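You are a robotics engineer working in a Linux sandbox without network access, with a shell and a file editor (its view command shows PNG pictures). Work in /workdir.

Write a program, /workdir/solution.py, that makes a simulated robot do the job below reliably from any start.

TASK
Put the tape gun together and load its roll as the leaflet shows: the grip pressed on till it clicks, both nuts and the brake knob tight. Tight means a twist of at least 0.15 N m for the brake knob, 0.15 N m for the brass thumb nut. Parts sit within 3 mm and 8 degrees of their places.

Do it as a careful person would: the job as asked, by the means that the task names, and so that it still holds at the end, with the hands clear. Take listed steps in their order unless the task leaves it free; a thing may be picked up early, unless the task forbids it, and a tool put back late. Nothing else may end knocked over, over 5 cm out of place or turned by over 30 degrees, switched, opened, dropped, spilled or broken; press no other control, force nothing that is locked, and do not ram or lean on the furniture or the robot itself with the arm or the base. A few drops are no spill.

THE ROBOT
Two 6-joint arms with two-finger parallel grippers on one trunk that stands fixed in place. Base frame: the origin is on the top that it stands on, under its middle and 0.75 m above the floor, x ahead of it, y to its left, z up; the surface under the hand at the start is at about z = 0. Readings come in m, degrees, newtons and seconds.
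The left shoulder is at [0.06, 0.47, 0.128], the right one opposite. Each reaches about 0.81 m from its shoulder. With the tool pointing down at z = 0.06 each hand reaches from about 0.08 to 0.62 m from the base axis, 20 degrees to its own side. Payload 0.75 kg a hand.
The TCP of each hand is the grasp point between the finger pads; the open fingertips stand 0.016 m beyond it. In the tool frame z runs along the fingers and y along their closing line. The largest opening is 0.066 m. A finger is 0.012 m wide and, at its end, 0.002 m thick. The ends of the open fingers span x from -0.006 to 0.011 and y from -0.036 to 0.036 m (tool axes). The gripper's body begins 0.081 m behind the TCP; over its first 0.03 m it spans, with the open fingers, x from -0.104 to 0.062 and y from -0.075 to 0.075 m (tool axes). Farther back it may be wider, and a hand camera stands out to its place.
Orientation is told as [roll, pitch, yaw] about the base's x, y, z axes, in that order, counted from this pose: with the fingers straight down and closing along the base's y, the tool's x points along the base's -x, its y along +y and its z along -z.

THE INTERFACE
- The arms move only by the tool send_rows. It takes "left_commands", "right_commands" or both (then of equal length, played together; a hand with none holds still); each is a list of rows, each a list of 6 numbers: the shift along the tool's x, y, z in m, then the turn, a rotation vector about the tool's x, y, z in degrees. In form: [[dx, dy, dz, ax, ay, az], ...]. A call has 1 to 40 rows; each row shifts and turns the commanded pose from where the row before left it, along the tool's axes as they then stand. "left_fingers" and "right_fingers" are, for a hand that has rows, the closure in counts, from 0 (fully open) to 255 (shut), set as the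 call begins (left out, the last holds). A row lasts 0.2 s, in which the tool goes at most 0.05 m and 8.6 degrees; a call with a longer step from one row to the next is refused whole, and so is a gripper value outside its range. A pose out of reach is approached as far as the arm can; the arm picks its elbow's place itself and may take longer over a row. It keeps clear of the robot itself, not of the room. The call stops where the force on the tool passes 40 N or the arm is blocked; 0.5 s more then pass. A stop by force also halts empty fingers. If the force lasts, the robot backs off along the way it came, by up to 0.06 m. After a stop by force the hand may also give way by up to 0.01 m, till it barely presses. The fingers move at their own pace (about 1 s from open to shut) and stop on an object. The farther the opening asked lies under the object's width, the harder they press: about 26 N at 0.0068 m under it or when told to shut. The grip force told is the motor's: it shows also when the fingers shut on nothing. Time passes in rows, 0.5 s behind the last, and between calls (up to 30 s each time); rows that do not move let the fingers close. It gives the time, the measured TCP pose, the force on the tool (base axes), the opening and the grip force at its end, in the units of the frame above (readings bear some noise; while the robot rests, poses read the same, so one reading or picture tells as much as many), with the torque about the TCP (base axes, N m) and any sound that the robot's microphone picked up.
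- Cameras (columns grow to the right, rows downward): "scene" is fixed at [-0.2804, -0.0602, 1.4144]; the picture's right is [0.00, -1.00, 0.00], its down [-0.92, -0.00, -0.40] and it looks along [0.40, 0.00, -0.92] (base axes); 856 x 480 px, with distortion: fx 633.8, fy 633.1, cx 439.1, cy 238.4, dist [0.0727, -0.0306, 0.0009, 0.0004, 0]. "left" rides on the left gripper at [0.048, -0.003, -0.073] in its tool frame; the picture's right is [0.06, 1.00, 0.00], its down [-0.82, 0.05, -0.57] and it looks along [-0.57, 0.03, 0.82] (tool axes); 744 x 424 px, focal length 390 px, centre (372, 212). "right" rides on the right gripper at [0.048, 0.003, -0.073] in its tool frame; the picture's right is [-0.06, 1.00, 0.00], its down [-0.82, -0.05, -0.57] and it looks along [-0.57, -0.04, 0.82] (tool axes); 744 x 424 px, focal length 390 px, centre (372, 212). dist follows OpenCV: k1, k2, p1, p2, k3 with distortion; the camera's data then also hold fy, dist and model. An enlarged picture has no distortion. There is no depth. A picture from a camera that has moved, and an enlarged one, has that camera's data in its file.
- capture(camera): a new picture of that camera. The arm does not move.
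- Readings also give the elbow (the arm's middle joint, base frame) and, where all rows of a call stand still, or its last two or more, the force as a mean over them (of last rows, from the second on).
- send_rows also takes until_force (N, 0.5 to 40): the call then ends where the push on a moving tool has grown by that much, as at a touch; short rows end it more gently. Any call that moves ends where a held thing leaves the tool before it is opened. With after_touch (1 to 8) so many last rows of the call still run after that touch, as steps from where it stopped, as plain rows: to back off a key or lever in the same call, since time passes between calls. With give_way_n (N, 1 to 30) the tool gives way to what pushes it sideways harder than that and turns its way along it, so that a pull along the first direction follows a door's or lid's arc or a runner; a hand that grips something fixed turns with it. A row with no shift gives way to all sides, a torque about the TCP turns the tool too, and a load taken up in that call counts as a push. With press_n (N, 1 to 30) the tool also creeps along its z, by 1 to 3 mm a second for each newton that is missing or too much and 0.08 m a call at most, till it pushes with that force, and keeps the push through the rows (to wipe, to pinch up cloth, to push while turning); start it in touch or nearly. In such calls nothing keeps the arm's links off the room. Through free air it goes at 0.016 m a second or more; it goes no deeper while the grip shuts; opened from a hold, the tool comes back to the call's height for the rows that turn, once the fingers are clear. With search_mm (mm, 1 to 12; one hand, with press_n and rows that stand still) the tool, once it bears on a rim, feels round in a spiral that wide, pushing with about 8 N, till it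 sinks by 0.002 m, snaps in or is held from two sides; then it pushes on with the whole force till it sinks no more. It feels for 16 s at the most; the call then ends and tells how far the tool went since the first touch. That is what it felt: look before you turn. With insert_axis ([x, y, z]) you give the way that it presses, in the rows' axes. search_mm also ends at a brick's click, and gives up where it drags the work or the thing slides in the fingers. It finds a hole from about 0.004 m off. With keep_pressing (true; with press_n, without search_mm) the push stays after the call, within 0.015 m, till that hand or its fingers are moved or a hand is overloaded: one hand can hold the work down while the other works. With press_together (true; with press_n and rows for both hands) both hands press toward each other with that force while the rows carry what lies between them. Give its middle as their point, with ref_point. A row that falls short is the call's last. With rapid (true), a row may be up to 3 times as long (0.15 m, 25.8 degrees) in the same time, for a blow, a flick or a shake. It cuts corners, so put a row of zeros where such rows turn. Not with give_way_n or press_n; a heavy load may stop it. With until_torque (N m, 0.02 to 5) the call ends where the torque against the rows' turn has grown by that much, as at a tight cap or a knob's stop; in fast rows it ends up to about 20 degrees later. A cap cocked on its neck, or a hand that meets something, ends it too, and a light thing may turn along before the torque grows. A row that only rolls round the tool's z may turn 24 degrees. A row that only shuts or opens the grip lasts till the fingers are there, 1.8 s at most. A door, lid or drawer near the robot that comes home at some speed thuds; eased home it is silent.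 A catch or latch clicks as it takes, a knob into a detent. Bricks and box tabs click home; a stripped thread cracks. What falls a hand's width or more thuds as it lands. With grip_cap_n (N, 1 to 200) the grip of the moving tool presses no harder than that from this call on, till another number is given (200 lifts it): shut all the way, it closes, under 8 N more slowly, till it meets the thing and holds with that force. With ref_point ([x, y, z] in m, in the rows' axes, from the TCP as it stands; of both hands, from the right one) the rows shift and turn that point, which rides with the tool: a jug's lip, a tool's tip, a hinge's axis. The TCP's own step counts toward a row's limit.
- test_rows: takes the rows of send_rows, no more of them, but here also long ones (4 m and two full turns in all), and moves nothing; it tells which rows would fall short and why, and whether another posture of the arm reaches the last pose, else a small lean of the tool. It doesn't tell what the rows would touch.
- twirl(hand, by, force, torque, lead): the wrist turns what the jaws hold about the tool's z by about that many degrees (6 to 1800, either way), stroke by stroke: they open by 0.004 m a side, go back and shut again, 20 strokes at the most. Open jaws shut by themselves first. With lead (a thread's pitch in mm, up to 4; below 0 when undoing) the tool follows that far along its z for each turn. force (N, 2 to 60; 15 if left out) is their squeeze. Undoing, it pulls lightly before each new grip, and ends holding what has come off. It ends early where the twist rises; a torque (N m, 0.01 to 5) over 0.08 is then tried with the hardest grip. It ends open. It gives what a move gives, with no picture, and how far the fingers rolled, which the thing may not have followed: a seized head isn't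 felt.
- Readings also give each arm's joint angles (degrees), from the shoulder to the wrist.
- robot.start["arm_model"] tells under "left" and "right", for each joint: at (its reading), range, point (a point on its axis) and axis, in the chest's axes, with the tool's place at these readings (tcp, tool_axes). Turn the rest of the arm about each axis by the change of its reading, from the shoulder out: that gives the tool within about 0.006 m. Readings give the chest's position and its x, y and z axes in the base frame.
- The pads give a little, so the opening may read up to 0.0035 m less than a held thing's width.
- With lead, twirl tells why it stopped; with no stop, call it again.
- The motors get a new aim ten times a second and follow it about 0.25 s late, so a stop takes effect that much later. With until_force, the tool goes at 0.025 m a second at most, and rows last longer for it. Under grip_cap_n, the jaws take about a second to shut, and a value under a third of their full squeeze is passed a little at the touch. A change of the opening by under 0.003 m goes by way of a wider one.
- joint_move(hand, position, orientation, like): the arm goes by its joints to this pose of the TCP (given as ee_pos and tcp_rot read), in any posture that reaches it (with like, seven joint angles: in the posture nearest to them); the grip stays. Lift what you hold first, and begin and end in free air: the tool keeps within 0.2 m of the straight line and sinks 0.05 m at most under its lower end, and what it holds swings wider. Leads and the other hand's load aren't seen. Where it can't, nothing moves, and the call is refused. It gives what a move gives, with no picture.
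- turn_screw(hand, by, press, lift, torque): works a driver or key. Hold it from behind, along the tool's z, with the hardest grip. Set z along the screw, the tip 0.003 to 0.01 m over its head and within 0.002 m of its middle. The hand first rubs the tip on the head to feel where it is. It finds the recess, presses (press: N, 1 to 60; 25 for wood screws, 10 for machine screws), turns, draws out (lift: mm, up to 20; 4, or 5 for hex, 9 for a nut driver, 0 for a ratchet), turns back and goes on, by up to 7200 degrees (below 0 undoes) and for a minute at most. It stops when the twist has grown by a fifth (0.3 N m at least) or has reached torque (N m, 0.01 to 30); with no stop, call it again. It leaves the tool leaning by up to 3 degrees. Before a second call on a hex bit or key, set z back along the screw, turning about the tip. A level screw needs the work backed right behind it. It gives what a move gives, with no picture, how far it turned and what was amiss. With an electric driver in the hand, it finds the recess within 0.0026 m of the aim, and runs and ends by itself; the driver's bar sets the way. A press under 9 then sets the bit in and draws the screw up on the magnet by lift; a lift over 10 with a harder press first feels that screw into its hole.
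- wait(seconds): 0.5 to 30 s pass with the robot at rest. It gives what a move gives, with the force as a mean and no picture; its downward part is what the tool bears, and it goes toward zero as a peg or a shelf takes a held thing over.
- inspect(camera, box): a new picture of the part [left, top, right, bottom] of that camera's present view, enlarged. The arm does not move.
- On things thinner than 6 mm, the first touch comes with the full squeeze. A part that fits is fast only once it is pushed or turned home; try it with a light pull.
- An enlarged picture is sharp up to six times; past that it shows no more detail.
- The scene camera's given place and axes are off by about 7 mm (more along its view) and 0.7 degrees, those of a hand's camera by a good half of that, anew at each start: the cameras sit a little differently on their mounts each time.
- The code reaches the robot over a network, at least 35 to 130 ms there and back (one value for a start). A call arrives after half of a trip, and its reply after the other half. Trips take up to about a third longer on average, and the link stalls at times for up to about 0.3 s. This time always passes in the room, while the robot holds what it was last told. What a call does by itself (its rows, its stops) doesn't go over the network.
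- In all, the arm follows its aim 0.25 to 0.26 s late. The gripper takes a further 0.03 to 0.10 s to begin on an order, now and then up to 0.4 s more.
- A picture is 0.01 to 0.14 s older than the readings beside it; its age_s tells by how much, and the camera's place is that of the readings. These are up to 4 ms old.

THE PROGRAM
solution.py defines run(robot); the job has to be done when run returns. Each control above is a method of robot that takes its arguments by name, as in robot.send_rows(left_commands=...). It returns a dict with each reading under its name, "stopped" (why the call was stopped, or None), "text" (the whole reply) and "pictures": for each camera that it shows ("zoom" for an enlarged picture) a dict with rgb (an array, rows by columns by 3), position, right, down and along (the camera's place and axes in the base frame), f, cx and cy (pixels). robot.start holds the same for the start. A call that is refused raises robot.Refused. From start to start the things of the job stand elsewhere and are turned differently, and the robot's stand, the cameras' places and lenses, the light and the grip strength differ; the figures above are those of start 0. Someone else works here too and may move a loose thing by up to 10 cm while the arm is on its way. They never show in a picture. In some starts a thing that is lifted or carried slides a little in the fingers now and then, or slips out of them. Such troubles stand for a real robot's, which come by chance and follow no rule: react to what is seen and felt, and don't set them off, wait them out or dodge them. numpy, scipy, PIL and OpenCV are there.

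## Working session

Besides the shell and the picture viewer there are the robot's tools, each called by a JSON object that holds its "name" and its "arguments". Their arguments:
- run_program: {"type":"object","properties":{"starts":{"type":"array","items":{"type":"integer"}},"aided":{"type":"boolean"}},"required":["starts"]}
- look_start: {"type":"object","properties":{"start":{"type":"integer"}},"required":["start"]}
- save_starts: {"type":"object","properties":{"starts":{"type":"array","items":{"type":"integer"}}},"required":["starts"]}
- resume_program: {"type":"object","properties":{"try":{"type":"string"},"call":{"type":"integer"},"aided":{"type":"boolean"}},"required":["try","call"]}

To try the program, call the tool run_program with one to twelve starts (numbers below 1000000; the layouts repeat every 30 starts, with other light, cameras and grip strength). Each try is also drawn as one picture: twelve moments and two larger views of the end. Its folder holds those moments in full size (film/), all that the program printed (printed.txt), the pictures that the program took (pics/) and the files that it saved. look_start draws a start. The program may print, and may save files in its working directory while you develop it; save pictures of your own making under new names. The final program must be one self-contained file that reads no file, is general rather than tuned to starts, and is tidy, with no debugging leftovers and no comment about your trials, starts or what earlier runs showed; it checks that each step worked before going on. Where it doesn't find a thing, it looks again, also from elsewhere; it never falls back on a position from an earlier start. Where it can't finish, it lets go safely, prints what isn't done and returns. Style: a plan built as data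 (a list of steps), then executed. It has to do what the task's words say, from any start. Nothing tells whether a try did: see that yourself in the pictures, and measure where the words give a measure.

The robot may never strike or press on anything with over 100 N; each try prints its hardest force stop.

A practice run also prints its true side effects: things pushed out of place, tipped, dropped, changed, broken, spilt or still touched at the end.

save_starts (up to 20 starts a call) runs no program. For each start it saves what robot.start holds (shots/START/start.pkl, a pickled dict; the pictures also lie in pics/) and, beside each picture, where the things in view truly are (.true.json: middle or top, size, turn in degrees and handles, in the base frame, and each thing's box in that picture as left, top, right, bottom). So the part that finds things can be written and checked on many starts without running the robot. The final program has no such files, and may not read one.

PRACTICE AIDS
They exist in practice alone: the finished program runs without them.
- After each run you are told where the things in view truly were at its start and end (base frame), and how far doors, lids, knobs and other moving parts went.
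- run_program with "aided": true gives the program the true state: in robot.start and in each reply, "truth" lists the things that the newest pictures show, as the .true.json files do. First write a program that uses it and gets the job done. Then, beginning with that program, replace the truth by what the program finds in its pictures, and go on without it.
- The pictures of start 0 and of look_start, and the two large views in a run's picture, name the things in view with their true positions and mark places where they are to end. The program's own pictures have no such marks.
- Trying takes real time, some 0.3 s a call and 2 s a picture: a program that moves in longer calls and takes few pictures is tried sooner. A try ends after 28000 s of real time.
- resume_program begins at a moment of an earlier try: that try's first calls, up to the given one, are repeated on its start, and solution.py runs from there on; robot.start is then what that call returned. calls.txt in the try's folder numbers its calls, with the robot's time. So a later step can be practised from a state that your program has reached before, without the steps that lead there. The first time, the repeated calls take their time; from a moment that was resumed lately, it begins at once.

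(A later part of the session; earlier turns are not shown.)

```bash
cd /workdir; ls; ls runs | tail -5; wc -l dev/src/*.py; cat runs/013_start4/log.txt | cut -c1-220 | tail -120
```

```text
dev
pics
runs
shots
solution.py
start0
011_start4
011_start9
012_start17
012_start4
013_start4
  146 dev/src/a_geometry.py
  245 dev/src/b_shapes.py
  329 dev/src/c_world.py
  147 dev/src/d_arm.py
  376 dev/src/e_job.py
   32 dev/src/f_plan.py
 1275 total
375 583s roll 150 lag 0.4 twist -0.08 [0.7, 2.0, 4.7] [-0.8 -0.5 16.9] 0.0221
376 584s fingers 33.0 -> 33.3 0.1
377 584s track right {first nut: 0.87/54, frame: 0.94/17, grip: 1.00/37, guide roller: 0.10/1, press roller: 0.00/0, wiper: 0.00/0, side bar: 0.80/24} MISSING [guide roller, press roller, wiper]
377 584s first nut in frame [75.3 -72.3 64.6] tiltxy [0.4 -0.1] yaw 90.0 est-true [-1.4 -0.1 1.6] tilt est 0.4 true 0 yaw -93.0
377 584s frame in None [327.1 62.4 0.] tiltxy [-0. 0.] yaw -104.1 est-true [-1. -0.3 0.] tilt est 0.0 true 0 yaw -104.0
377 584s height est 1.5938040168262801 seen 1.6365605275704667
381 594s settle miss [0.6 0.3 0.9] turn [0.2 -0.3 -0.1] push -12.7 aside [0.1 1.2] w 33.3 F [-0.5 -1.7 -0.7]
382 595s fingers 0.0 -> 22.1 33.0
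383 599s roll 150 lag 0.7 twist -0.1 [-0.5, -1.4, 0.3] [-0.6 0.9 18.1] 0.0221
384 600s fingers 33.0 -> 33.3 0.1
385 600s track right {first nut: 0.85/53, frame: 0.00/0, grip: 0.00/0, guide roller: 0.95/9, press roller: 0.00/0, wiper: 0.00/0, side bar: 0.10/3} MISSING [frame, grip, guide roller, press roller, wiper, side bar]
385 600s first nut in frame [75.3 -72.3 64.2] tiltxy [0.3 -0.1] yaw 90.0 est-true [-1.5 -0.3 1.2] tilt est 0.4 true 0 yaw -33.0
385 600s frame in None [327.3 62.5 0.] tiltxy [-0. 0.] yaw -104.5 est-true [104.3 -47.9 0.] tilt est 0.0 true 0 yaw -37.0
385 600s height est 0.8031315449516938 seen 1.195800660066638
386 604s settle miss [0. 0.1 -0.3] turn [-0. -0.1 -0.] push -11.9 aside [-0.4 0.2] w 33.3 F [-0.8 -1.5 -1.2]
387 605s fingers 0.0 -> 22.4 33.2
388 606s roll -135 lag 0.7 twist -0.17 [1.2, 2.7, 3.1] [0.1 0. 18.8] 0.0224
389 608s roll -120 lag 1.2 twist -0.16 [1.4, 3.8, 4.2] [0.6 0.3 18.6] 0.0224
390 609s roll -105 lag 0.9 twist -0.21 [0.5, 1.8, 2.3] [0.3 0.3 18.6] 0.0224
391 610s roll -90 lag 0.7 twist -0.16 [0.4, -0.7, -0.3] [0.3 -0.4 18.7] 0.0224
392 611s roll -75 lag 0.6 twist -0.09 [-0.2, -0.3, 0.1] [0.4 -0.4 18.7] 0.0224
393 612s roll -60 lag 0.9 twist -0.12 [0.0, -0.3, 0.5] [0.1 -0.2 18.7] 0.0224
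394 614s roll -45 lag 0.5 twist -0.07 [0.2, -0.1, -0.2] [0.3 -0.2 18.7] 0.0224
395 615s roll -30 lag 0.8 twist -0.15 [0.1, -0.1, -0.2] [0.2 -0.1 18.7] 0.0224
396 616s roll -15 lag 0.4 twist -0.07 [-0.3, -2.2, -0.1] [0.3 -0.1 18.6] 0.0224
397 617s roll 0 lag 0.8 twist -0.16 [1.5, 2.1, 3.8] [0.2 0. 18.6] 0.0224
398 618s roll 15 lag 0.9 twist -0.17 [0.9, 2.4, 2.9] [0.1 0. 18.6] 0.0224
399 620s roll 30 lag 1.1 twist -0.21 [0.5, 3.1, 4.3] [-0.4 0.2 18.7] 0.0224
400 621s roll 45 lag 0.3 twist -0.03 [-0.7, -2.3, 0.3] [-0.6 -1. 18.5] 0.0224
401 622s roll 60 lag 0.6 twist -0.13 [0.2, -0.8, 0.3] [-0.7 -0.9 18.5] 0.0224
402 623s roll 75 lag 0.1 twist -0.05 [-1.5, -3.8, -0.5] [-0.6 -0.8 18.6] 0.0224
403 624s roll 90 lag 0.5 twist -0.11 [0.2, -1.3, 0.9] [-0.6 -0.8 18.5] 0.0224
404 625s roll 105 lag 0.5 twist -0.11 [-0.5, -0.6, 0.2] [-0.7 -0.7 18.5] 0.0224
405 627s roll 120 lag 0.6 twist -0.12 [0.8, -1.2, 0.5] [-0.7 -0.7 18.5] 0.0224
406 628s roll 135 lag 0.7 twist -0.1 [-0.1, -0.6, 0.1] [-0.7 -0.7 18.5] 0.0224
407 629s roll 150 lag 0.5 twist -0.08 [-1.4, -1.0, 0.3] [-0.7 -0.7 18.5] 0.0224
408 630s fingers 33.0 -> 33.3 0.1
409 630s track right {first nut: 0.90/56, frame: 0.00/0, grip: 0.00/0, guide roller: 0.91/10, press roller: 0.00/0, wiper: 0.00/0, side bar: 0.10/3} MISSING [frame, grip, guide roller, press roller, wiper, side bar]
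409 630s first nut in frame [75.3 -72.3 64.2] tiltxy [0.2 -0.1] yaw 90.0 est-true [-1.8 -0.4 1.2] tilt est 0.3 true 0 yaw 28.0
409 630s frame in None [326.7 62.1 0.] tiltxy [-0. 0.] yaw -104.1 est-true [190.7 43.3 0.] tilt est 0.0 true 0 yaw 37.0
409 630s height est 0.3624673267333175 seen 1.2487310934909885
416 647s settle miss [-0.3 -0.5 -0.7] turn [-0.1 -0. 0.1] push -16.3 aside [-0.5 0.6] w 33.3 F [0.7 2.1 0.1]
417 648s fingers 0.0 -> 22.4 33.3
418 652s roll 150 lag 1.0 twist -0.13 [1.4, 2.8, 0.8] [0.1 1.1 19.3] 0.0224
419 653s fingers 33.0 -> 33.3 0.0
420 653s track right {first nut: 0.87/54, frame: 0.00/0, grip: 0.00/0, guide roller: 0.00/0, press roller: 0.00/0, wiper: 0.00/0, side bar: 0.00/0} MISSING [frame, grip, guide roller, press roller, wiper, side bar]
420 653s first nut in frame [75.3 -72.3 64.6] tiltxy [0.2 -0.2] yaw 90.0 est-true [-2.1 -0.1 1.6] tilt est 0.3 true 0 yaw 89.0
420 653s frame in None [327.4 62.4 0.] tiltxy [-0. 0.] yaw -104.1 est-true [147.1 140.2 0.] tilt est 0.0 true 0 yaw 98.0
420 653s height est 0.4155813360348596 seen 1.6098743315254609
423 660s settle miss [-0.4 -0.2 -1.1] turn [-0.2 0. -0.1] push -13.8 aside [-0.1 -0.4] w 33.3 F [-0.1 0. 0.3]
424 661s fingers 0.0 -> 22.4 32.8
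425 665s roll 150 lag 0.8 twist -0.13 [0.8, 1.6, -0.4] [0.5 0.2 19.6] 0.0224
426 666s fingers 33.0 -> 33.3 0.1
427 666s track right {first nut: 0.94/58, frame: 0.00/0, grip: 0.03/1, guide roller: 0.60/7, press roller: 0.00/0, wiper: 0.00/0, side bar: 0.03/1} MISSING [frame, grip, guide roller, press roller, wiper, side bar]
427 666s first nut in frame [75.3 -72.3 64.2] tiltxy [0.2 -0.2] yaw 90.0 est-true [-1.7 -1. 1.1] tilt est 0.3 true 0 yaw 149.0
427 666s frame in None [328. 62.7 0.] tiltxy [-0. 0.] yaw -103.3 est-true [41.4 150.7 0.] tilt est 0.0 true 0 yaw 159.0
427 666s height est 0.7760327797156209 seen 1.162782333758642
430 674s settle miss [0. 0.5 -0.4] turn [-0. 0. -0.3] push -13.3 aside [0. -0.5] w 33.3 F [0.5 1.1 0.2]
431 675s fingers 0.0 -> 22.4 33.3
432 676s roll -135 lag 0.7 twist -0.14 [0.8, 1.9, 1.1] [-0. -0.7 18.9] 0.0224
433 677s roll -120 lag 0.4 twist -0.07 [-0.4, -1.5, -0.1] [0.2 -0.8 18.9] 0.0224
434 678s roll -105 lag 0.3 twist -0.04 [-1.0, -2.0, -0.9] [0.3 -0.9 18.9] 0.0224
435 680s roll -90 lag 0.5 twist -0.06 [-1.0, -1.7, -0.1] [-0. -0.8 18.9] 0.0224
436 681s roll -75 lag 0.9 twist -0.05 [-1.1, -2.3, 0.2] [0.2 -1. 18.9] 0.0224
437 682s roll -60 lag 0.9 twist -0.14 [0.3, 2.1, 7.1] [0.2 -0.8 18.9] 0.0224
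438 683s roll -45 lag 0.8 twist -0.06 [-0.5, -2.5, -0.1] [0.4 -1. 18.9] 0.0224
439 684s roll -30 lag 0.7 twist -0.05 [-1.0, -2.5, -0.4] [0.4 -1.1 19.1] 0.0224
440 685s roll -15 lag 0.7 twist -0.06 [-1.9, -1.8, 0.4] [0.4 -1.1 19.1] 0.0224
441 687s roll 0 lag 0.8 twist -0.11 [0.1, 1.8, -0.5] [0.5 -0.1 19.2] 0.0224
442 688s roll 15 lag 0.8 twist -0.14 [1.2, 0.7, -0.5] [0.5 -0.2 19.2] 0.0224
443 689s roll 30 lag 0.6 twist -0.05 [1.1, 2.5, 0.6] [0.6 -0.3 19.2] 0.0224
444 690s roll 45 lag 1.0 twist -0.19 [0.6, 2.2, 0.5] [0.5 -0.4 19.2] 0.0224
445 691s roll 60 lag 0.8 twist -0.11 [0.2, 1.3, 0.4] [0.6 -0.5 19.2] 0.0224
446 692s roll 75 lag 0.9 twist -0.13 [-0.4, 1.9, 0.7] [0.2 -0.4 19.2] 0.0224
447 694s roll 90 lag 0.8 twist -0.12 [0.2, 1.3, 0.7] [0.4 -0.6 19.2] 0.0224
448 695s roll 105 lag 0.7 twist -0.13 [-1.1, 1.8, -0.2] [0.2 -0.6 19.2] 0.0224
449 696s roll 120 lag 0.5 twist -0.05 [0.7, 1.9, 0.7] [0.7 -0.6 19.] 0.0224
450 697s roll 135 lag 0.9 twist -0.15 [0.5, 1.5, 0.0] [0.4 -0.5 19.] 0.0224
451 698s roll 150 lag 0.8 twist -0.15 [0.2, 0.6, 0.1] [0.6 -0.7 19.] 0.0224
452 699s fingers 33.0 -> 32.3 0.1
453 699s track right {first nut: 0.95/59, frame: 0.00/0, grip: 0.00/0, guide roller: 0.00/0, press roller: 0.00/0, wiper: 0.00/0, side bar: 0.00/0} MISSING [frame, grip, guide roller, press roller, wiper, side bar]
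453 699s first nut in frame [75.3 -72.3 64.2] tiltxy [-0. -0.2] yaw 90.0 est-true [-1.9 -0.6 1.2] tilt est 0.3 true 0 yaw -151.0
453 699s frame in None [328.3 62.8 0.] tiltxy [-0. 0.] yaw -102.8 est-true [-18.5 65.3 0.] tilt est 0.0 true 0 yaw -141.0
453 699s height est 0.3291407148211558 seen 1.1789185513385405
454 704s settle miss [0.6 0.1 -0.7] turn [-0.1 -0. 0.] push -13.0 aside [-0.2 -0.2] w 32.3 F [-0.6 -1.3 -1.4]
455 705s fingers 0.0 -> 22.4 33.1
456 706s roll -135 lag 0.4 twist -0.08 [0.5, -1.4, -0.3] [-0.7 -0.1 19.2] 0.0224
457 707s roll -120 lag 0.3 twist -0.09 [0.0, -1.0, 0.3] [-0.5 -0.1 19.3] 0.0224
458 708s roll -105 lag 0.2 twist -0.04 [-0.2, -1.5, -0.2] [-0.4 -0.2 19.3] 0.0224
459 709s roll -90 lag 0.5 twist -0.04 [-0.6, -2.0, -0.6] [-0.6 -0. 19.2] 0.0224
460 710s roll -75 lag 0.2 twist -0.07 [-0.1, -1.6, 0.6] [-0.3 -0.2 19.2] 0.0224
461 712s roll -60 lag 0.3 twist -0.05 [-1.4, -2.0, 0.0] [-0.3 -0.4 19.2] 0.0224
462 713s roll -45 lag 0.8 twist -0.12 [-1.6, -0.7, 0.2] [-0.4 -0.4 19.2] 0.0224
463 714s roll -30 lag 0.4 twist -0.08 [-0.2, -2.5, 0.4] [-0.4 -0.8 19.3] 0.0224
464 715s roll -15 lag 0.6 twist -0.17 [1.1, 0.8, 0.3] [-1. 0.2 19.2] 0.0224
465 716s roll 0 lag 0.5 twist -0.1 [-1.1, -1.9, 0.3] [-0.9 -0.1 19.2] 0.0224
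466 718s roll 15 lag 0.8 twist -0.06 [-0.9, -2.2, -0.4] [-1. -0.3 19.2] 0.0224
467 719s roll 30 lag 0.8 twist -0.13 [-0.3, 1.3, 6.5] [-0.8 -0.3 19.] 0.0224
468 720s roll 45 lag 0.5 twist -0.06 [-1.0, -2.1, -0.5] [-0.8 -0.3 19.] 0.0224
469 721s roll 60 lag 0.7 twist -0.1 [0.5, 1.2, 1.3] [-0.5 -0.1 19.] 0.0224
470 722s roll 75 lag 0.4 twist -0.09 [-1.3, -2.7, 0.1] [-0.7 -0. 19.1] 0.0224
471 724s roll 90 lag 0.8 twist -0.1 [0.2, -1.8, -0.1] [-0.8 -0. 19.1] 0.0224
472 725s roll 105 lag 0.6 twist -0.07 [0.1, -1.7, -0.4] [-0.9 -0. 19.1] 0.0224
473 726s roll 120 lag 0.6 twist -0.09 [-1.4, -2.2, -0.1] [-0.9 -0. 19.1] 0.0224
474 727s roll 135 lag 0.6 twist -0.06 [-1.0, -1.6, -0.3] [-0.9 -0. 19.1] 0.0224
475 728s roll 150 lag 0.9 twist -0.14 [1.3, 1.1, 0.1] [-0.7 0.5 19.3] 0.0224
476 729s fingers 33.0 -> 32.3 0.2
477 729s track right {first nut: 0.94/58, frame: 0.00/0, grip: 0.04/1, guide roller: 1.00/11, press roller: 0.00/0, wiper: 0.00/0, side bar: 0.03/1} MISSING [frame, grip, guide roller, press roller, wiper, side bar]
477 729s first nut in frame [75.3 -72.3 64.] tiltxy [-0.1 -0.2] yaw 90.0 est-true [-1.1 -1.1 0.9] tilt est 0.3 true 0 yaw -92.0
477 729s frame in None [328.5 62.7 0.] tiltxy [-0. 0.] yaw -103.2 est-true [28.6 -30.5 0.] tilt est 0.0 true 0 yaw -80.0
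477 729s height est 0.3455852180052259 seen 0.9644843082663144
478 734s settle miss [0.2 0.7 -0.6] turn [-0. 0. 0.] push -13.3 aside [-0.4 -0.1] w 32.3 F [0.5 1. -0.3]
479 735s fingers 0.0 -> 22.4 33.2
481 737s lift 35 z 117.3 push -27.6
482 739s fingers 66.0 -> 65.9 0.1
483 739s track right {frame: 0.06/1, grip: 0.04/2, guide roller: 0.16/3, press roller: 0.05/1, wiper: 0.50/0, side bar: 0.02/2, first nut: 0.39/24} MISSING [frame, grip, guide roller, press roller, wiper, side bar, first
483 739s frame in None [328.5 62.7 0.] tiltxy [-0. 0.] yaw -103.2 est-true [29.2 -21.3 0.] tilt est 0.0 true 0 yaw -83.0
483 739s grip in frame [135. 4.9 16.3] tiltxy [-0. 0.1] yaw -0.2 est-true [-18.6 -20.8 0.3] tilt est 0.1 true 0 yaw -83.0
483 739s CAL left [1.31, -0.32, 0.37, -2.4, 1.26, -2.08, 0.0] [0.81, 0.36, -1.81, -0.08, 0.02, 0.09]
483 739s CAL right [0.18, -0.55, 0.52, -0.07, -0.2, -0.13, 0.2] [0.23, 1.14, -1.72, -0.04, -0.55, -0.1]
```

```bash
cd /workdir; cat dev/src/a_geometry.py dev/src/b_shapes.py
```

```text
"""Puts the tape gun together as its leaflet shows.

The hand cameras match the outlines of known shapes. One Kalman filter holds
the places of all things together with the errors of the arms' joints and of
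the cameras' mounts. The job is a list of steps (PLAN), each checked by sight
or by feel before the next begins. Lengths are in metres, in shapes in mm.
"""
import copy
from dataclasses import dataclass

import cv2
import numpy as np
from scipy.spatial import ConvexHull
from scipy.spatial.transform import Rotation

MM = 0.001
DEG = np.pi / 180
HANDS = ("right", "left")
SIDE = {"left": 1, "right": -1}
OTHER = {"left": "right", "right": "left"}


class Trouble(Exception):
    """A step did not work out."""


# ------------------------------------------------------------------ poses

def pose(rotation=np.eye(3), position=(0, 0, 0)):
    matrix = np.eye(4)
    matrix[:3, :3] = rotation
    matrix[:3, 3] = position
    return matrix


def shift(x=0.0, y=0.0, z=0.0):
    return pose(position=(x, y, z))


def about_z(angle):
    c, s = np.cos(angle), np.sin(angle)
    return np.array([[c, -s, 0, 0], [s, c, 0, 0], [0, 0, 1, 0], [0, 0, 0, 1]])


def about_y(angle):
    c, s = np.cos(angle), np.sin(angle)
    return np.array([[c, 0, s, 0], [0, 1, 0, 0], [-s, 0, c, 0], [0, 0, 0, 1]])


def motion(six):
    """The pose made of a shift and a rotation vector."""
    return pose(cv2.Rodrigues(np.array(six[3:], float))[0], six[:3])


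def rotation_vector(matrix):
    return Rotation.from_matrix(matrix[:3, :3]).as_rotvec()


def inverse(matrix):
    back = matrix[:3, :3].T
    return pose(back, -back @ matrix[:3, 3])


def moved(matrix, points):
    return points @ matrix[:3, :3].T + matrix[:3, 3]


def heading(matrix):
    """The turn about the vertical, taken from the y axis: right for things and for tools."""
    return np.arctan2(-matrix[0, 1], matrix[1, 1])


def distance(a, b):
    """How far apart two poses are, seen from above."""
    return np.linalg.norm(a[:2, 3] - b[:2, 3])


def lean(matrix):
    return np.arccos(np.clip(abs(matrix[2, 2]), 0, 1))


def wrapped(angle, period=2 * np.pi):
    return (angle + period / 2) % period - period / 2


def upright(position, yaw):
    return shift(*position) @ about_z(yaw)


def levelled(matrix):
    return upright(matrix[:3, 3], heading(matrix))


def between(a, b, share):
    turned = a[:3, :3] @ cv2.Rodrigues(rotation_vector(inverse(a) @ b) * share)[0]
    return pose(turned, a[:3, 3] + share * (b[:3, 3] - a[:3, 3]))


def turned_about(point, vector):
    return shift(*point) @ motion([0, 0, 0, *vector]) @ shift(*-np.asarray(point))


def at_height(matrix, z):
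    return shift(z=z - matrix[2, 3]) @ matrix


DOWN = pose(np.diag([-1.0, 1.0, -1.0]))


# ------------------------------------------------------------- kinematics

UPPER_ARM = (0.0595, 0.0, 0.3)
FOREARM = 0.3
HAND_LENGTH = 0.2
FULL_OPENING = 0.066
TIP_Z = 0.016          # the fingertips beyond the TCP
TIP_X = 0.003          # the middle of their width


def shoulder(hand):
    return np.array([0.06, 0.47 * SIDE[hand], 0.128])


def forward(hand, q):
    return (shift(*shoulder(hand)) @ about_z(q[0]) @ about_y(q[1]) @ shift(*UPPER_ARM) @ about_y(q[2])
            @ shift(z=FOREARM) @ about_z(q[3]) @ about_y(q[4]) @ about_z(q[5]) @ shift(z=HAND_LENGTH))


def joints_for(hand, tool):
    """The joints with the elbow up; beyond reach, those of the stretched arm."""
    wrist = (tool @ shift(z=-HAND_LENGTH))[:3, 3] - shoulder(hand)
    upper, kink = np.linalg.norm(UPPER_ARM), np.arctan2(UPPER_ARM[0], UPPER_ARM[2])
    bend = np.arccos(np.clip((wrist @ wrist - upper ** 2 - FOREARM ** 2) / (2 * upper * FOREARM), -1, 1))
    waist = np.arctan2(wrist[1], wrist[0])
    lift = (np.arctan2(np.hypot(*wrist[:2]), wrist[2]) - kink
            - np.arctan2(FOREARM * np.sin(bend), upper + FOREARM * np.cos(bend)))
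    rest = (about_z(waist) @ about_y(lift + bend + kink)).T @ tool
    return np.array([waist, lift, bend + kink, np.arctan2(rest[1, 2], rest[0, 2]),
                     np.arccos(np.clip(rest[2, 2], -1, 1)), np.arctan2(rest[2, 1], -rest[2, 0])])


def within_reach(hand, tool, elbow=36):
    q = joints_for(hand, tool) / DEG
    return q[2] > elbow and 15 < q[4] < 120 and abs(q[5]) < 168 and abs(q[3]) < 80


# ----------------------------------------------------------------- shapes

# How the colour steps at an outline, inside less outside; ANY takes every step.
ANY = (0, 0, 0)
BLUE = (-0.7, -0.1, 0.7)
RED = (0.7, -0.7, 0)
GREEN = (-0.4, 0.8, -0.4)
PALE = (0.2, 0.5, 0.85)
DARK = (-0.58, -0.58, -0.58)
BLACK = (-0.7, -0.7, -0.1)
DAYLIGHT = (-0.1, 0.1)


def circle(radius, x=0.0, y=0.0, corners=48):
    angles = np.arange(corners) * 2 * np.pi / corners
    return np.c_[x + radius * np.cos(angles), y + radius * np.sin(angles)]


def hull(*outlines):
    points = np.vstack(outlines)
    return points[ConvexHull(points).vertices]


def rectangle(x0, y0, x1, y1, rounding=0.0):
    if not rounding:
        return np.array([[x0, y0], [x1, y0], [x1, y1], [x0, y1]], float)
    return hull(*[circle(rounding, x, y, 16)
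                  for x, y in rectangle(x0 + rounding, y0 + rounding, x1 - rounding, y1 - rounding)])


def planes_round(points):
    """The faces of the convex body round these points, as rows of normal and offset."""
    return np.unique(ConvexHull(points).equations.round(6), axis=0)


def edge_rows(points, tangents, tint, weight):
    """Edge samples: place, direction (with the inside on its left), colour step and weight."""
    rows = np.empty((len(points), 10))
    rows[:, :3], rows[:, 3:6], rows[:, 6:9], rows[:, 9] = points, tangents, tint, weight
    return rows


class Rim:
    """A level outline that shows from everywhere above, as that of a bore."""
    planes = None

    def __init__(self, outline, z, tint=DARK, step=1.5, weight=1.0):
        self.corners, self.top, self.tint, self.weight = outline * MM, z * MM, tint, weight
        sides = np.roll(self.corners, -1, 0) - self.corners
        lengths = np.linalg.norm(sides, axis=1)
        ends = np.cumsum(lengths)
        count = max(12, round(ends[-1] / (step * MM)))
        along = (np.arange(count) + 0.5) * ends[-1] / count
        side = np.searchsorted(ends, along)
        self.side_normals = np.c_[sides[:, 1], -sides[:, 0]] / lengths[:, None]
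        self.xy = self.corners[side] + sides[side] * (1 - (ends[side] - along) / lengths[side])[:, None]
        self.normals = self.side_normals[side]
        self.step = step * MM

    def level_edge(self, chosen, z, tint, weight, outward=0.0):
        normals = self.normals[chosen]
        points = np.c_[self.xy[chosen] + normals * np.reshape(outward, (-1, 1)), np.broadcast_to(z, len(normals))]
        return edge_rows(points, np.c_[-normals[:, 1], normals[:, 0], np.zeros(len(normals))], tint, weight)

    def edges(self, eye):
        return self.level_edge(slice(None), self.top, self.tint, self.weight)


class Prism(Rim):
    """An upright body whose edges may be rounded (soft). The weights tell how far its near
    top edge (crease), near bottom edge (foot), far top edge and flanks are trusted."""

    def __init__(self, outline, bottom, top, tint=ANY, step=3.0, soft=0.0, crease=0.0, foot=1.0, far=1.0,
                 flank=1.0):
        super().__init__(outline, top, tint, step)
        self.bottom, self.soft = bottom * MM, soft * MM
        self.crease, self.foot, self.far, self.flank = crease, foot, far, flank
        every = 3 if len(self.corners) >= 48 else 1
        wide, narrow = self.corners[::every], (self.corners - self.soft * self.side_normals)[::every]
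        layers = (narrow, self.bottom), (wide, self.bottom + self.soft), (wide, self.top - self.soft), (narrow, self.top)
        self.planes = planes_round(np.vstack([np.c_[ring, np.full(len(ring), z)] for ring, z in layers]))

    def edges(self, eye):
        ahead = ((eye[:2] - self.xy) * self.normals).sum(1) + self.soft
        near = ahead > 0
        rows = [self.level_edge(near, self.top, ANY, self.crease)]
        for chosen, z, weight in (~near, self.top - self.soft, self.far), (near, self.bottom + self.soft, self.foot):
            slope = np.arctan2(-ahead[chosen], eye[2] - z)
            rows.append(self.level_edge(chosen, z + self.soft * np.sin(slope), self.tint, weight,
                                        self.soft * (np.cos(slope) - 1)))
        facing = ((eye[:2] - self.corners) * self.side_normals).sum(1) > 0
        heights = np.arange(self.bottom + self.soft + self.step, self.top - self.soft - self.step / 2, self.step)
        for corner in np.flatnonzero(facing != np.roll(facing, 1)):
            points = np.c_[np.tile(self.corners[corner], (len(heights), 1)), heights]
            rows.append(edge_rows(points, (0, 0, -1 if facing[corner] else 1), self.tint, self.flank))
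        return np.vstack(rows)


class Finger:
    """One finger (side +1 or -1) in the tool's frame, with the block it grows from."""

    def __init__(self, side, opening):
        def place(points):
            return (np.array(points, float) * MM + (0, opening / 2, 0)) * (1, side, 1)

        near, far, outer = (8.4, 0, 16), (-1.65, 0, 16), (8.4, 1.65, 16)
        far_root, outer_root = (-22.9, 5.85, -44), (20.3, 28.2, -44)
        self.planes = planes_round(place([near, far, outer, (-1.65, 1.65, 16), far_root, outer_root,
                                          (20.3, 5.85, -44), (-22.9, 28.2, -44)]))
        self.root = planes_round(place([(x, y, z) for x in (-23, 23) for y in (5, 50) for z in (-68, -40)]))
        rows = []
        for a, b, shares in ((outer_root, outer, np.linspace(0.35, 0.96, 16)), (near, far, np.linspace(0.2, 0.8, 8)),
                             (far, far_root, np.linspace(0.04, 0.9, 16))):
            a, b = place([a, b])
            rows.append(edge_rows(a + np.outer(shares, b - a), side * (b - a) / np.linalg.norm(b - a), BLACK, 1))
        self.rows = np.vstack(rows)


@dataclass
class Paint:
    """The colour on a ring round a shape's origin: log red and log blue over green, and log brightness."""
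    radius: float
    z: float
    hue: tuple
    brightness: float

    def matches(self, colours):
        logs = np.log(colours + 3)
        hue = np.stack([logs[..., 0] - logs[..., 1], logs[..., 2] - logs[..., 1]], -1) - DAYLIGHT
        wanted = np.array(self.hue)
        strength = np.clip(hue @ wanted / (wanted @ wanted + 1e-9), 0.25, 1.5)
        return ((np.linalg.norm(hue - strength[..., None] * wanted, axis=-1) < 0.17 + 0.15 * np.linalg.norm(wanted))
                & (np.abs(logs.mean(-1) - np.log(80) - self.brightness) < 0.75))


class Shape:
    def __init__(self, paint, *pieces):
        self.paint, self.pieces = paint, pieces
        bodies = [piece for piece in pieces if piece.planes is not None]
        self.solids = [piece.planes for piece in bodies]
        self.points = np.vstack([np.c_[piece.xy, np.full(len(piece.xy), z)]
                                 for piece in bodies for z in (piece.bottom, piece.top)])
        self.radius, self.height = np.hypot(*self.points.T[:2]).max(), self.points[:, 2].max()

    def edges(self, eye):
        rows = np.vstack([piece.edges(eye) for piece in self.pieces])
        return rows[rows[:, 9] > 0]


def blocked(solids, eye, points, wider, higher):
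    """Which points lie behind one of the solids, these made wider and higher by so much."""
    hidden = np.zeros(len(points), bool)
    for planes in solids:
        level = np.abs(planes[:, 2]) > 0.99
        offsets = planes[:, 3] - np.where(level, higher, wider)
        at_point, at_eye = points @ planes[:, :3].T + offsets, planes[:, :3] @ eye + offsets
        share = at_point / np.where(at_point == at_eye, 1e-12, at_point - at_eye)
        enter = np.where(at_point > 0, np.where(at_eye < 0, share, 2), 0).max(1)
        leave = np.where((at_point <= 0) & (at_eye > 0), share, 1).min(1)
        hidden |= enter < leave
    return hidden


def arm_of_bar(x, y):
    """Half of the side bar, without the edges that lie inside the other half."""
    piece = Prism(hull(circle(12), circle(12, x, y)), 0, 6, BLUE, step=2.5)
    along = piece.xy @ (x, y) / np.hypot(x, y) > 3.5 * MM
    piece.xy, piece.normals, piece.flank = piece.xy[along], piece.normals[along], 0
    return piece


# The frame has its origin under the axle and its x along the handle.
CORNER_POST, MIDDLE_POST, INNER_POST, SHORT_POST = (-5, -128), (40, -110), (75, -72), (-5, -98)
PLATE_TOP, SHOULDER_TOP, STUD_TOP, PIN_TOP, AXLE_TOP, HANDLE_TOP, PEG_TOP = 3.8, 57, 74.5, 64.8, 96, 16, 24.5
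PLATE = hull(circle(33.8), circle(13.9, *CORNER_POST), circle(20, *MIDDLE_POST), circle(13.9, *INNER_POST),
             [(105.2, -12), (83, 24.7), (105, 20)])
BAR_ENDS = [np.subtract(post, MIDDLE_POST) for post in (CORNER_POST, INNER_POST)]
KNOB_ANGLES = np.arange(72) * 5 * DEG
KNOB_OUTLINE = circle(1, corners=72) * (16.75 - 1.2 * np.cos(6 * KNOB_ANGLES))[:, None]


def post(place, radius, bottom, top):
    return Prism(circle(radius, *place), bottom, top, step=4, foot=0, far=0, flank=0.7)


SHAPES = {
    "frame": Shape(
        Paint(20, PLATE_TOP, (-0.7, 0.55), -0.4),
        Prism(PLATE, 0.8, PLATE_TOP, BLUE, step=4, flank=0),
        Prism(rectangle(83.5, -11.9, 187.7, 21.9, 4), 0, HANDLE_TOP, BLACK, step=4, soft=4, foot=0, flank=0),
        post((0, 0), 3.9, PLATE_TOP, AXLE_TOP - 2), post(SHORT_POST, 4.9, PLATE_TOP, 31),
        *[post(place, 4.95, PLATE_TOP, SHOULDER_TOP) for place in (CORNER_POST, MIDDLE_POST, INNER_POST)],
        *[post(place, 2.9, SHOULDER_TOP - 1, STUD_TOP - 1) for place in (CORNER_POST, INNER_POST)],
        *[Prism(circle(3, x, 5), HANDLE_TOP, PEG_TOP - 3, step=1.5, foot=0, far=0) for x in (103, 168)]),
    "grip": Shape(
        Paint(8, 16, (1.1, 0.05), -0.4),
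        Prism(rectangle(-52.6, -17, 52.6, 17, 4.5), 0, 16, RED, soft=4.5, flank=0.5)),
    "guide roller": Shape(
        Paint(7.3, 52, (0, 0), 0.5),
        Prism(circle(9.1), 0, 52, step=2, soft=0.4, crease=0.3, foot=0.5), Rim(circle(5.5), 51.7)),
    "press roller": Shape(
        Paint(11, 52, (-0.06, 0.12), -0.75),
        Prism(circle(16), 0, 52, BLACK, step=2.5, crease=0.3, foot=0.5), Rim(circle(5.5), 52)),
    "wiper": Shape(
        Paint(5, 52, (0.2, -1.05), -0.1),
        Prism(rectangle(-8.3, -24.8, 8.3, 24.8), 0, 52.2, step=2.5, soft=0.3, crease=0.2, foot=0.7),
        Prism(rectangle(-29.7, -21.8, -8, -19.5), 2.5, 49.8, foot=0.5, far=0.5, flank=0.5),
        Rim(circle(5.5, 0, -15), 52), Rim(circle(5.5, 0, 15), 52)),
    "side bar": Shape(
        Paint(7.5, 6, (-0.7, 0.55), -0.35),
        *[arm_of_bar(*end) for end in BAR_ENDS],
        *[Rim(circle(3.5, *end), 6, ANY, weight=0.7) for end in [(0, 0)] + BAR_ENDS]),
    "nut": Shape(
        Paint(8, 12.5, (0.25, -0.95), 0),
        Prism(circle(12), 4.9, 11.8, step=2), Prism(circle(7), 0, 4.9, foot=0, far=0, flank=0),
        Rim(circle(3.2), 13, step=1)),
    "washer": Shape(
        Paint(12, 4, (-0.8, -0.35), -0.4),
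        Prism(circle(20), 0, 4, GREEN, step=2.5, flank=0), Rim(circle(4.3), 4, ANY, weight=0.5)),
    "hub": Shape(
        Paint(7.7, 53, (0.7, -0.65), -0.1),
        Prism(circle(45), 0, 3, RED, step=4, flank=0),
        Prism(circle(11), 3, 53, step=2, crease=0.7, foot=0, flank=0), Rim(circle(4.3), 53)),
    "roll": Shape(
        Paint(48, 48, (0.4, -0.57), -0.35),
        Prism(circle(55), 0, 48, step=5, crease=0.5, foot=0.5), Rim(circle(41), 48, PALE, step=4),
        Rim(circle(38), 48, ANY, step=4, weight=0.5)),
    "disc": Shape(
        Paint(28, 3, (0, 0), 0.5),
        Prism(circle(43), 0, 3, PALE, step=4, flank=0),
        Prism(circle(12), 3, 10, step=2.5, foot=0, far=0.5, flank=0), Rim(circle(4.3), 10)),
    "spring": Shape(
        Paint(5.8, 11.5, (0, 0), 0.45),
        Prism(circle(6.3), 0, 11.5, foot=0, far=0, flank=0),
        Rim(circle(6.3), 11.5, PALE, step=1), Rim(circle(5.2), 11.5, step=1)),
    "knob": Shape(
        Paint(10, 16, (-0.08, 0.13), -0.7),
        Prism(KNOB_OUTLINE, 4.4, 15.6, BLACK, step=2, foot=0.5, flank=0),
        Prism(circle(8), 0, 4.4, foot=0, far=0, flank=0), Rim(circle(4.3), 16, step=1)),
}

# The turn, in degrees, after which a shape looks the same; 0 for round ones.
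PERIOD = {"frame": 360, "grip": 180, "wiper": 360, "side bar": 360, "knob": 60}
```

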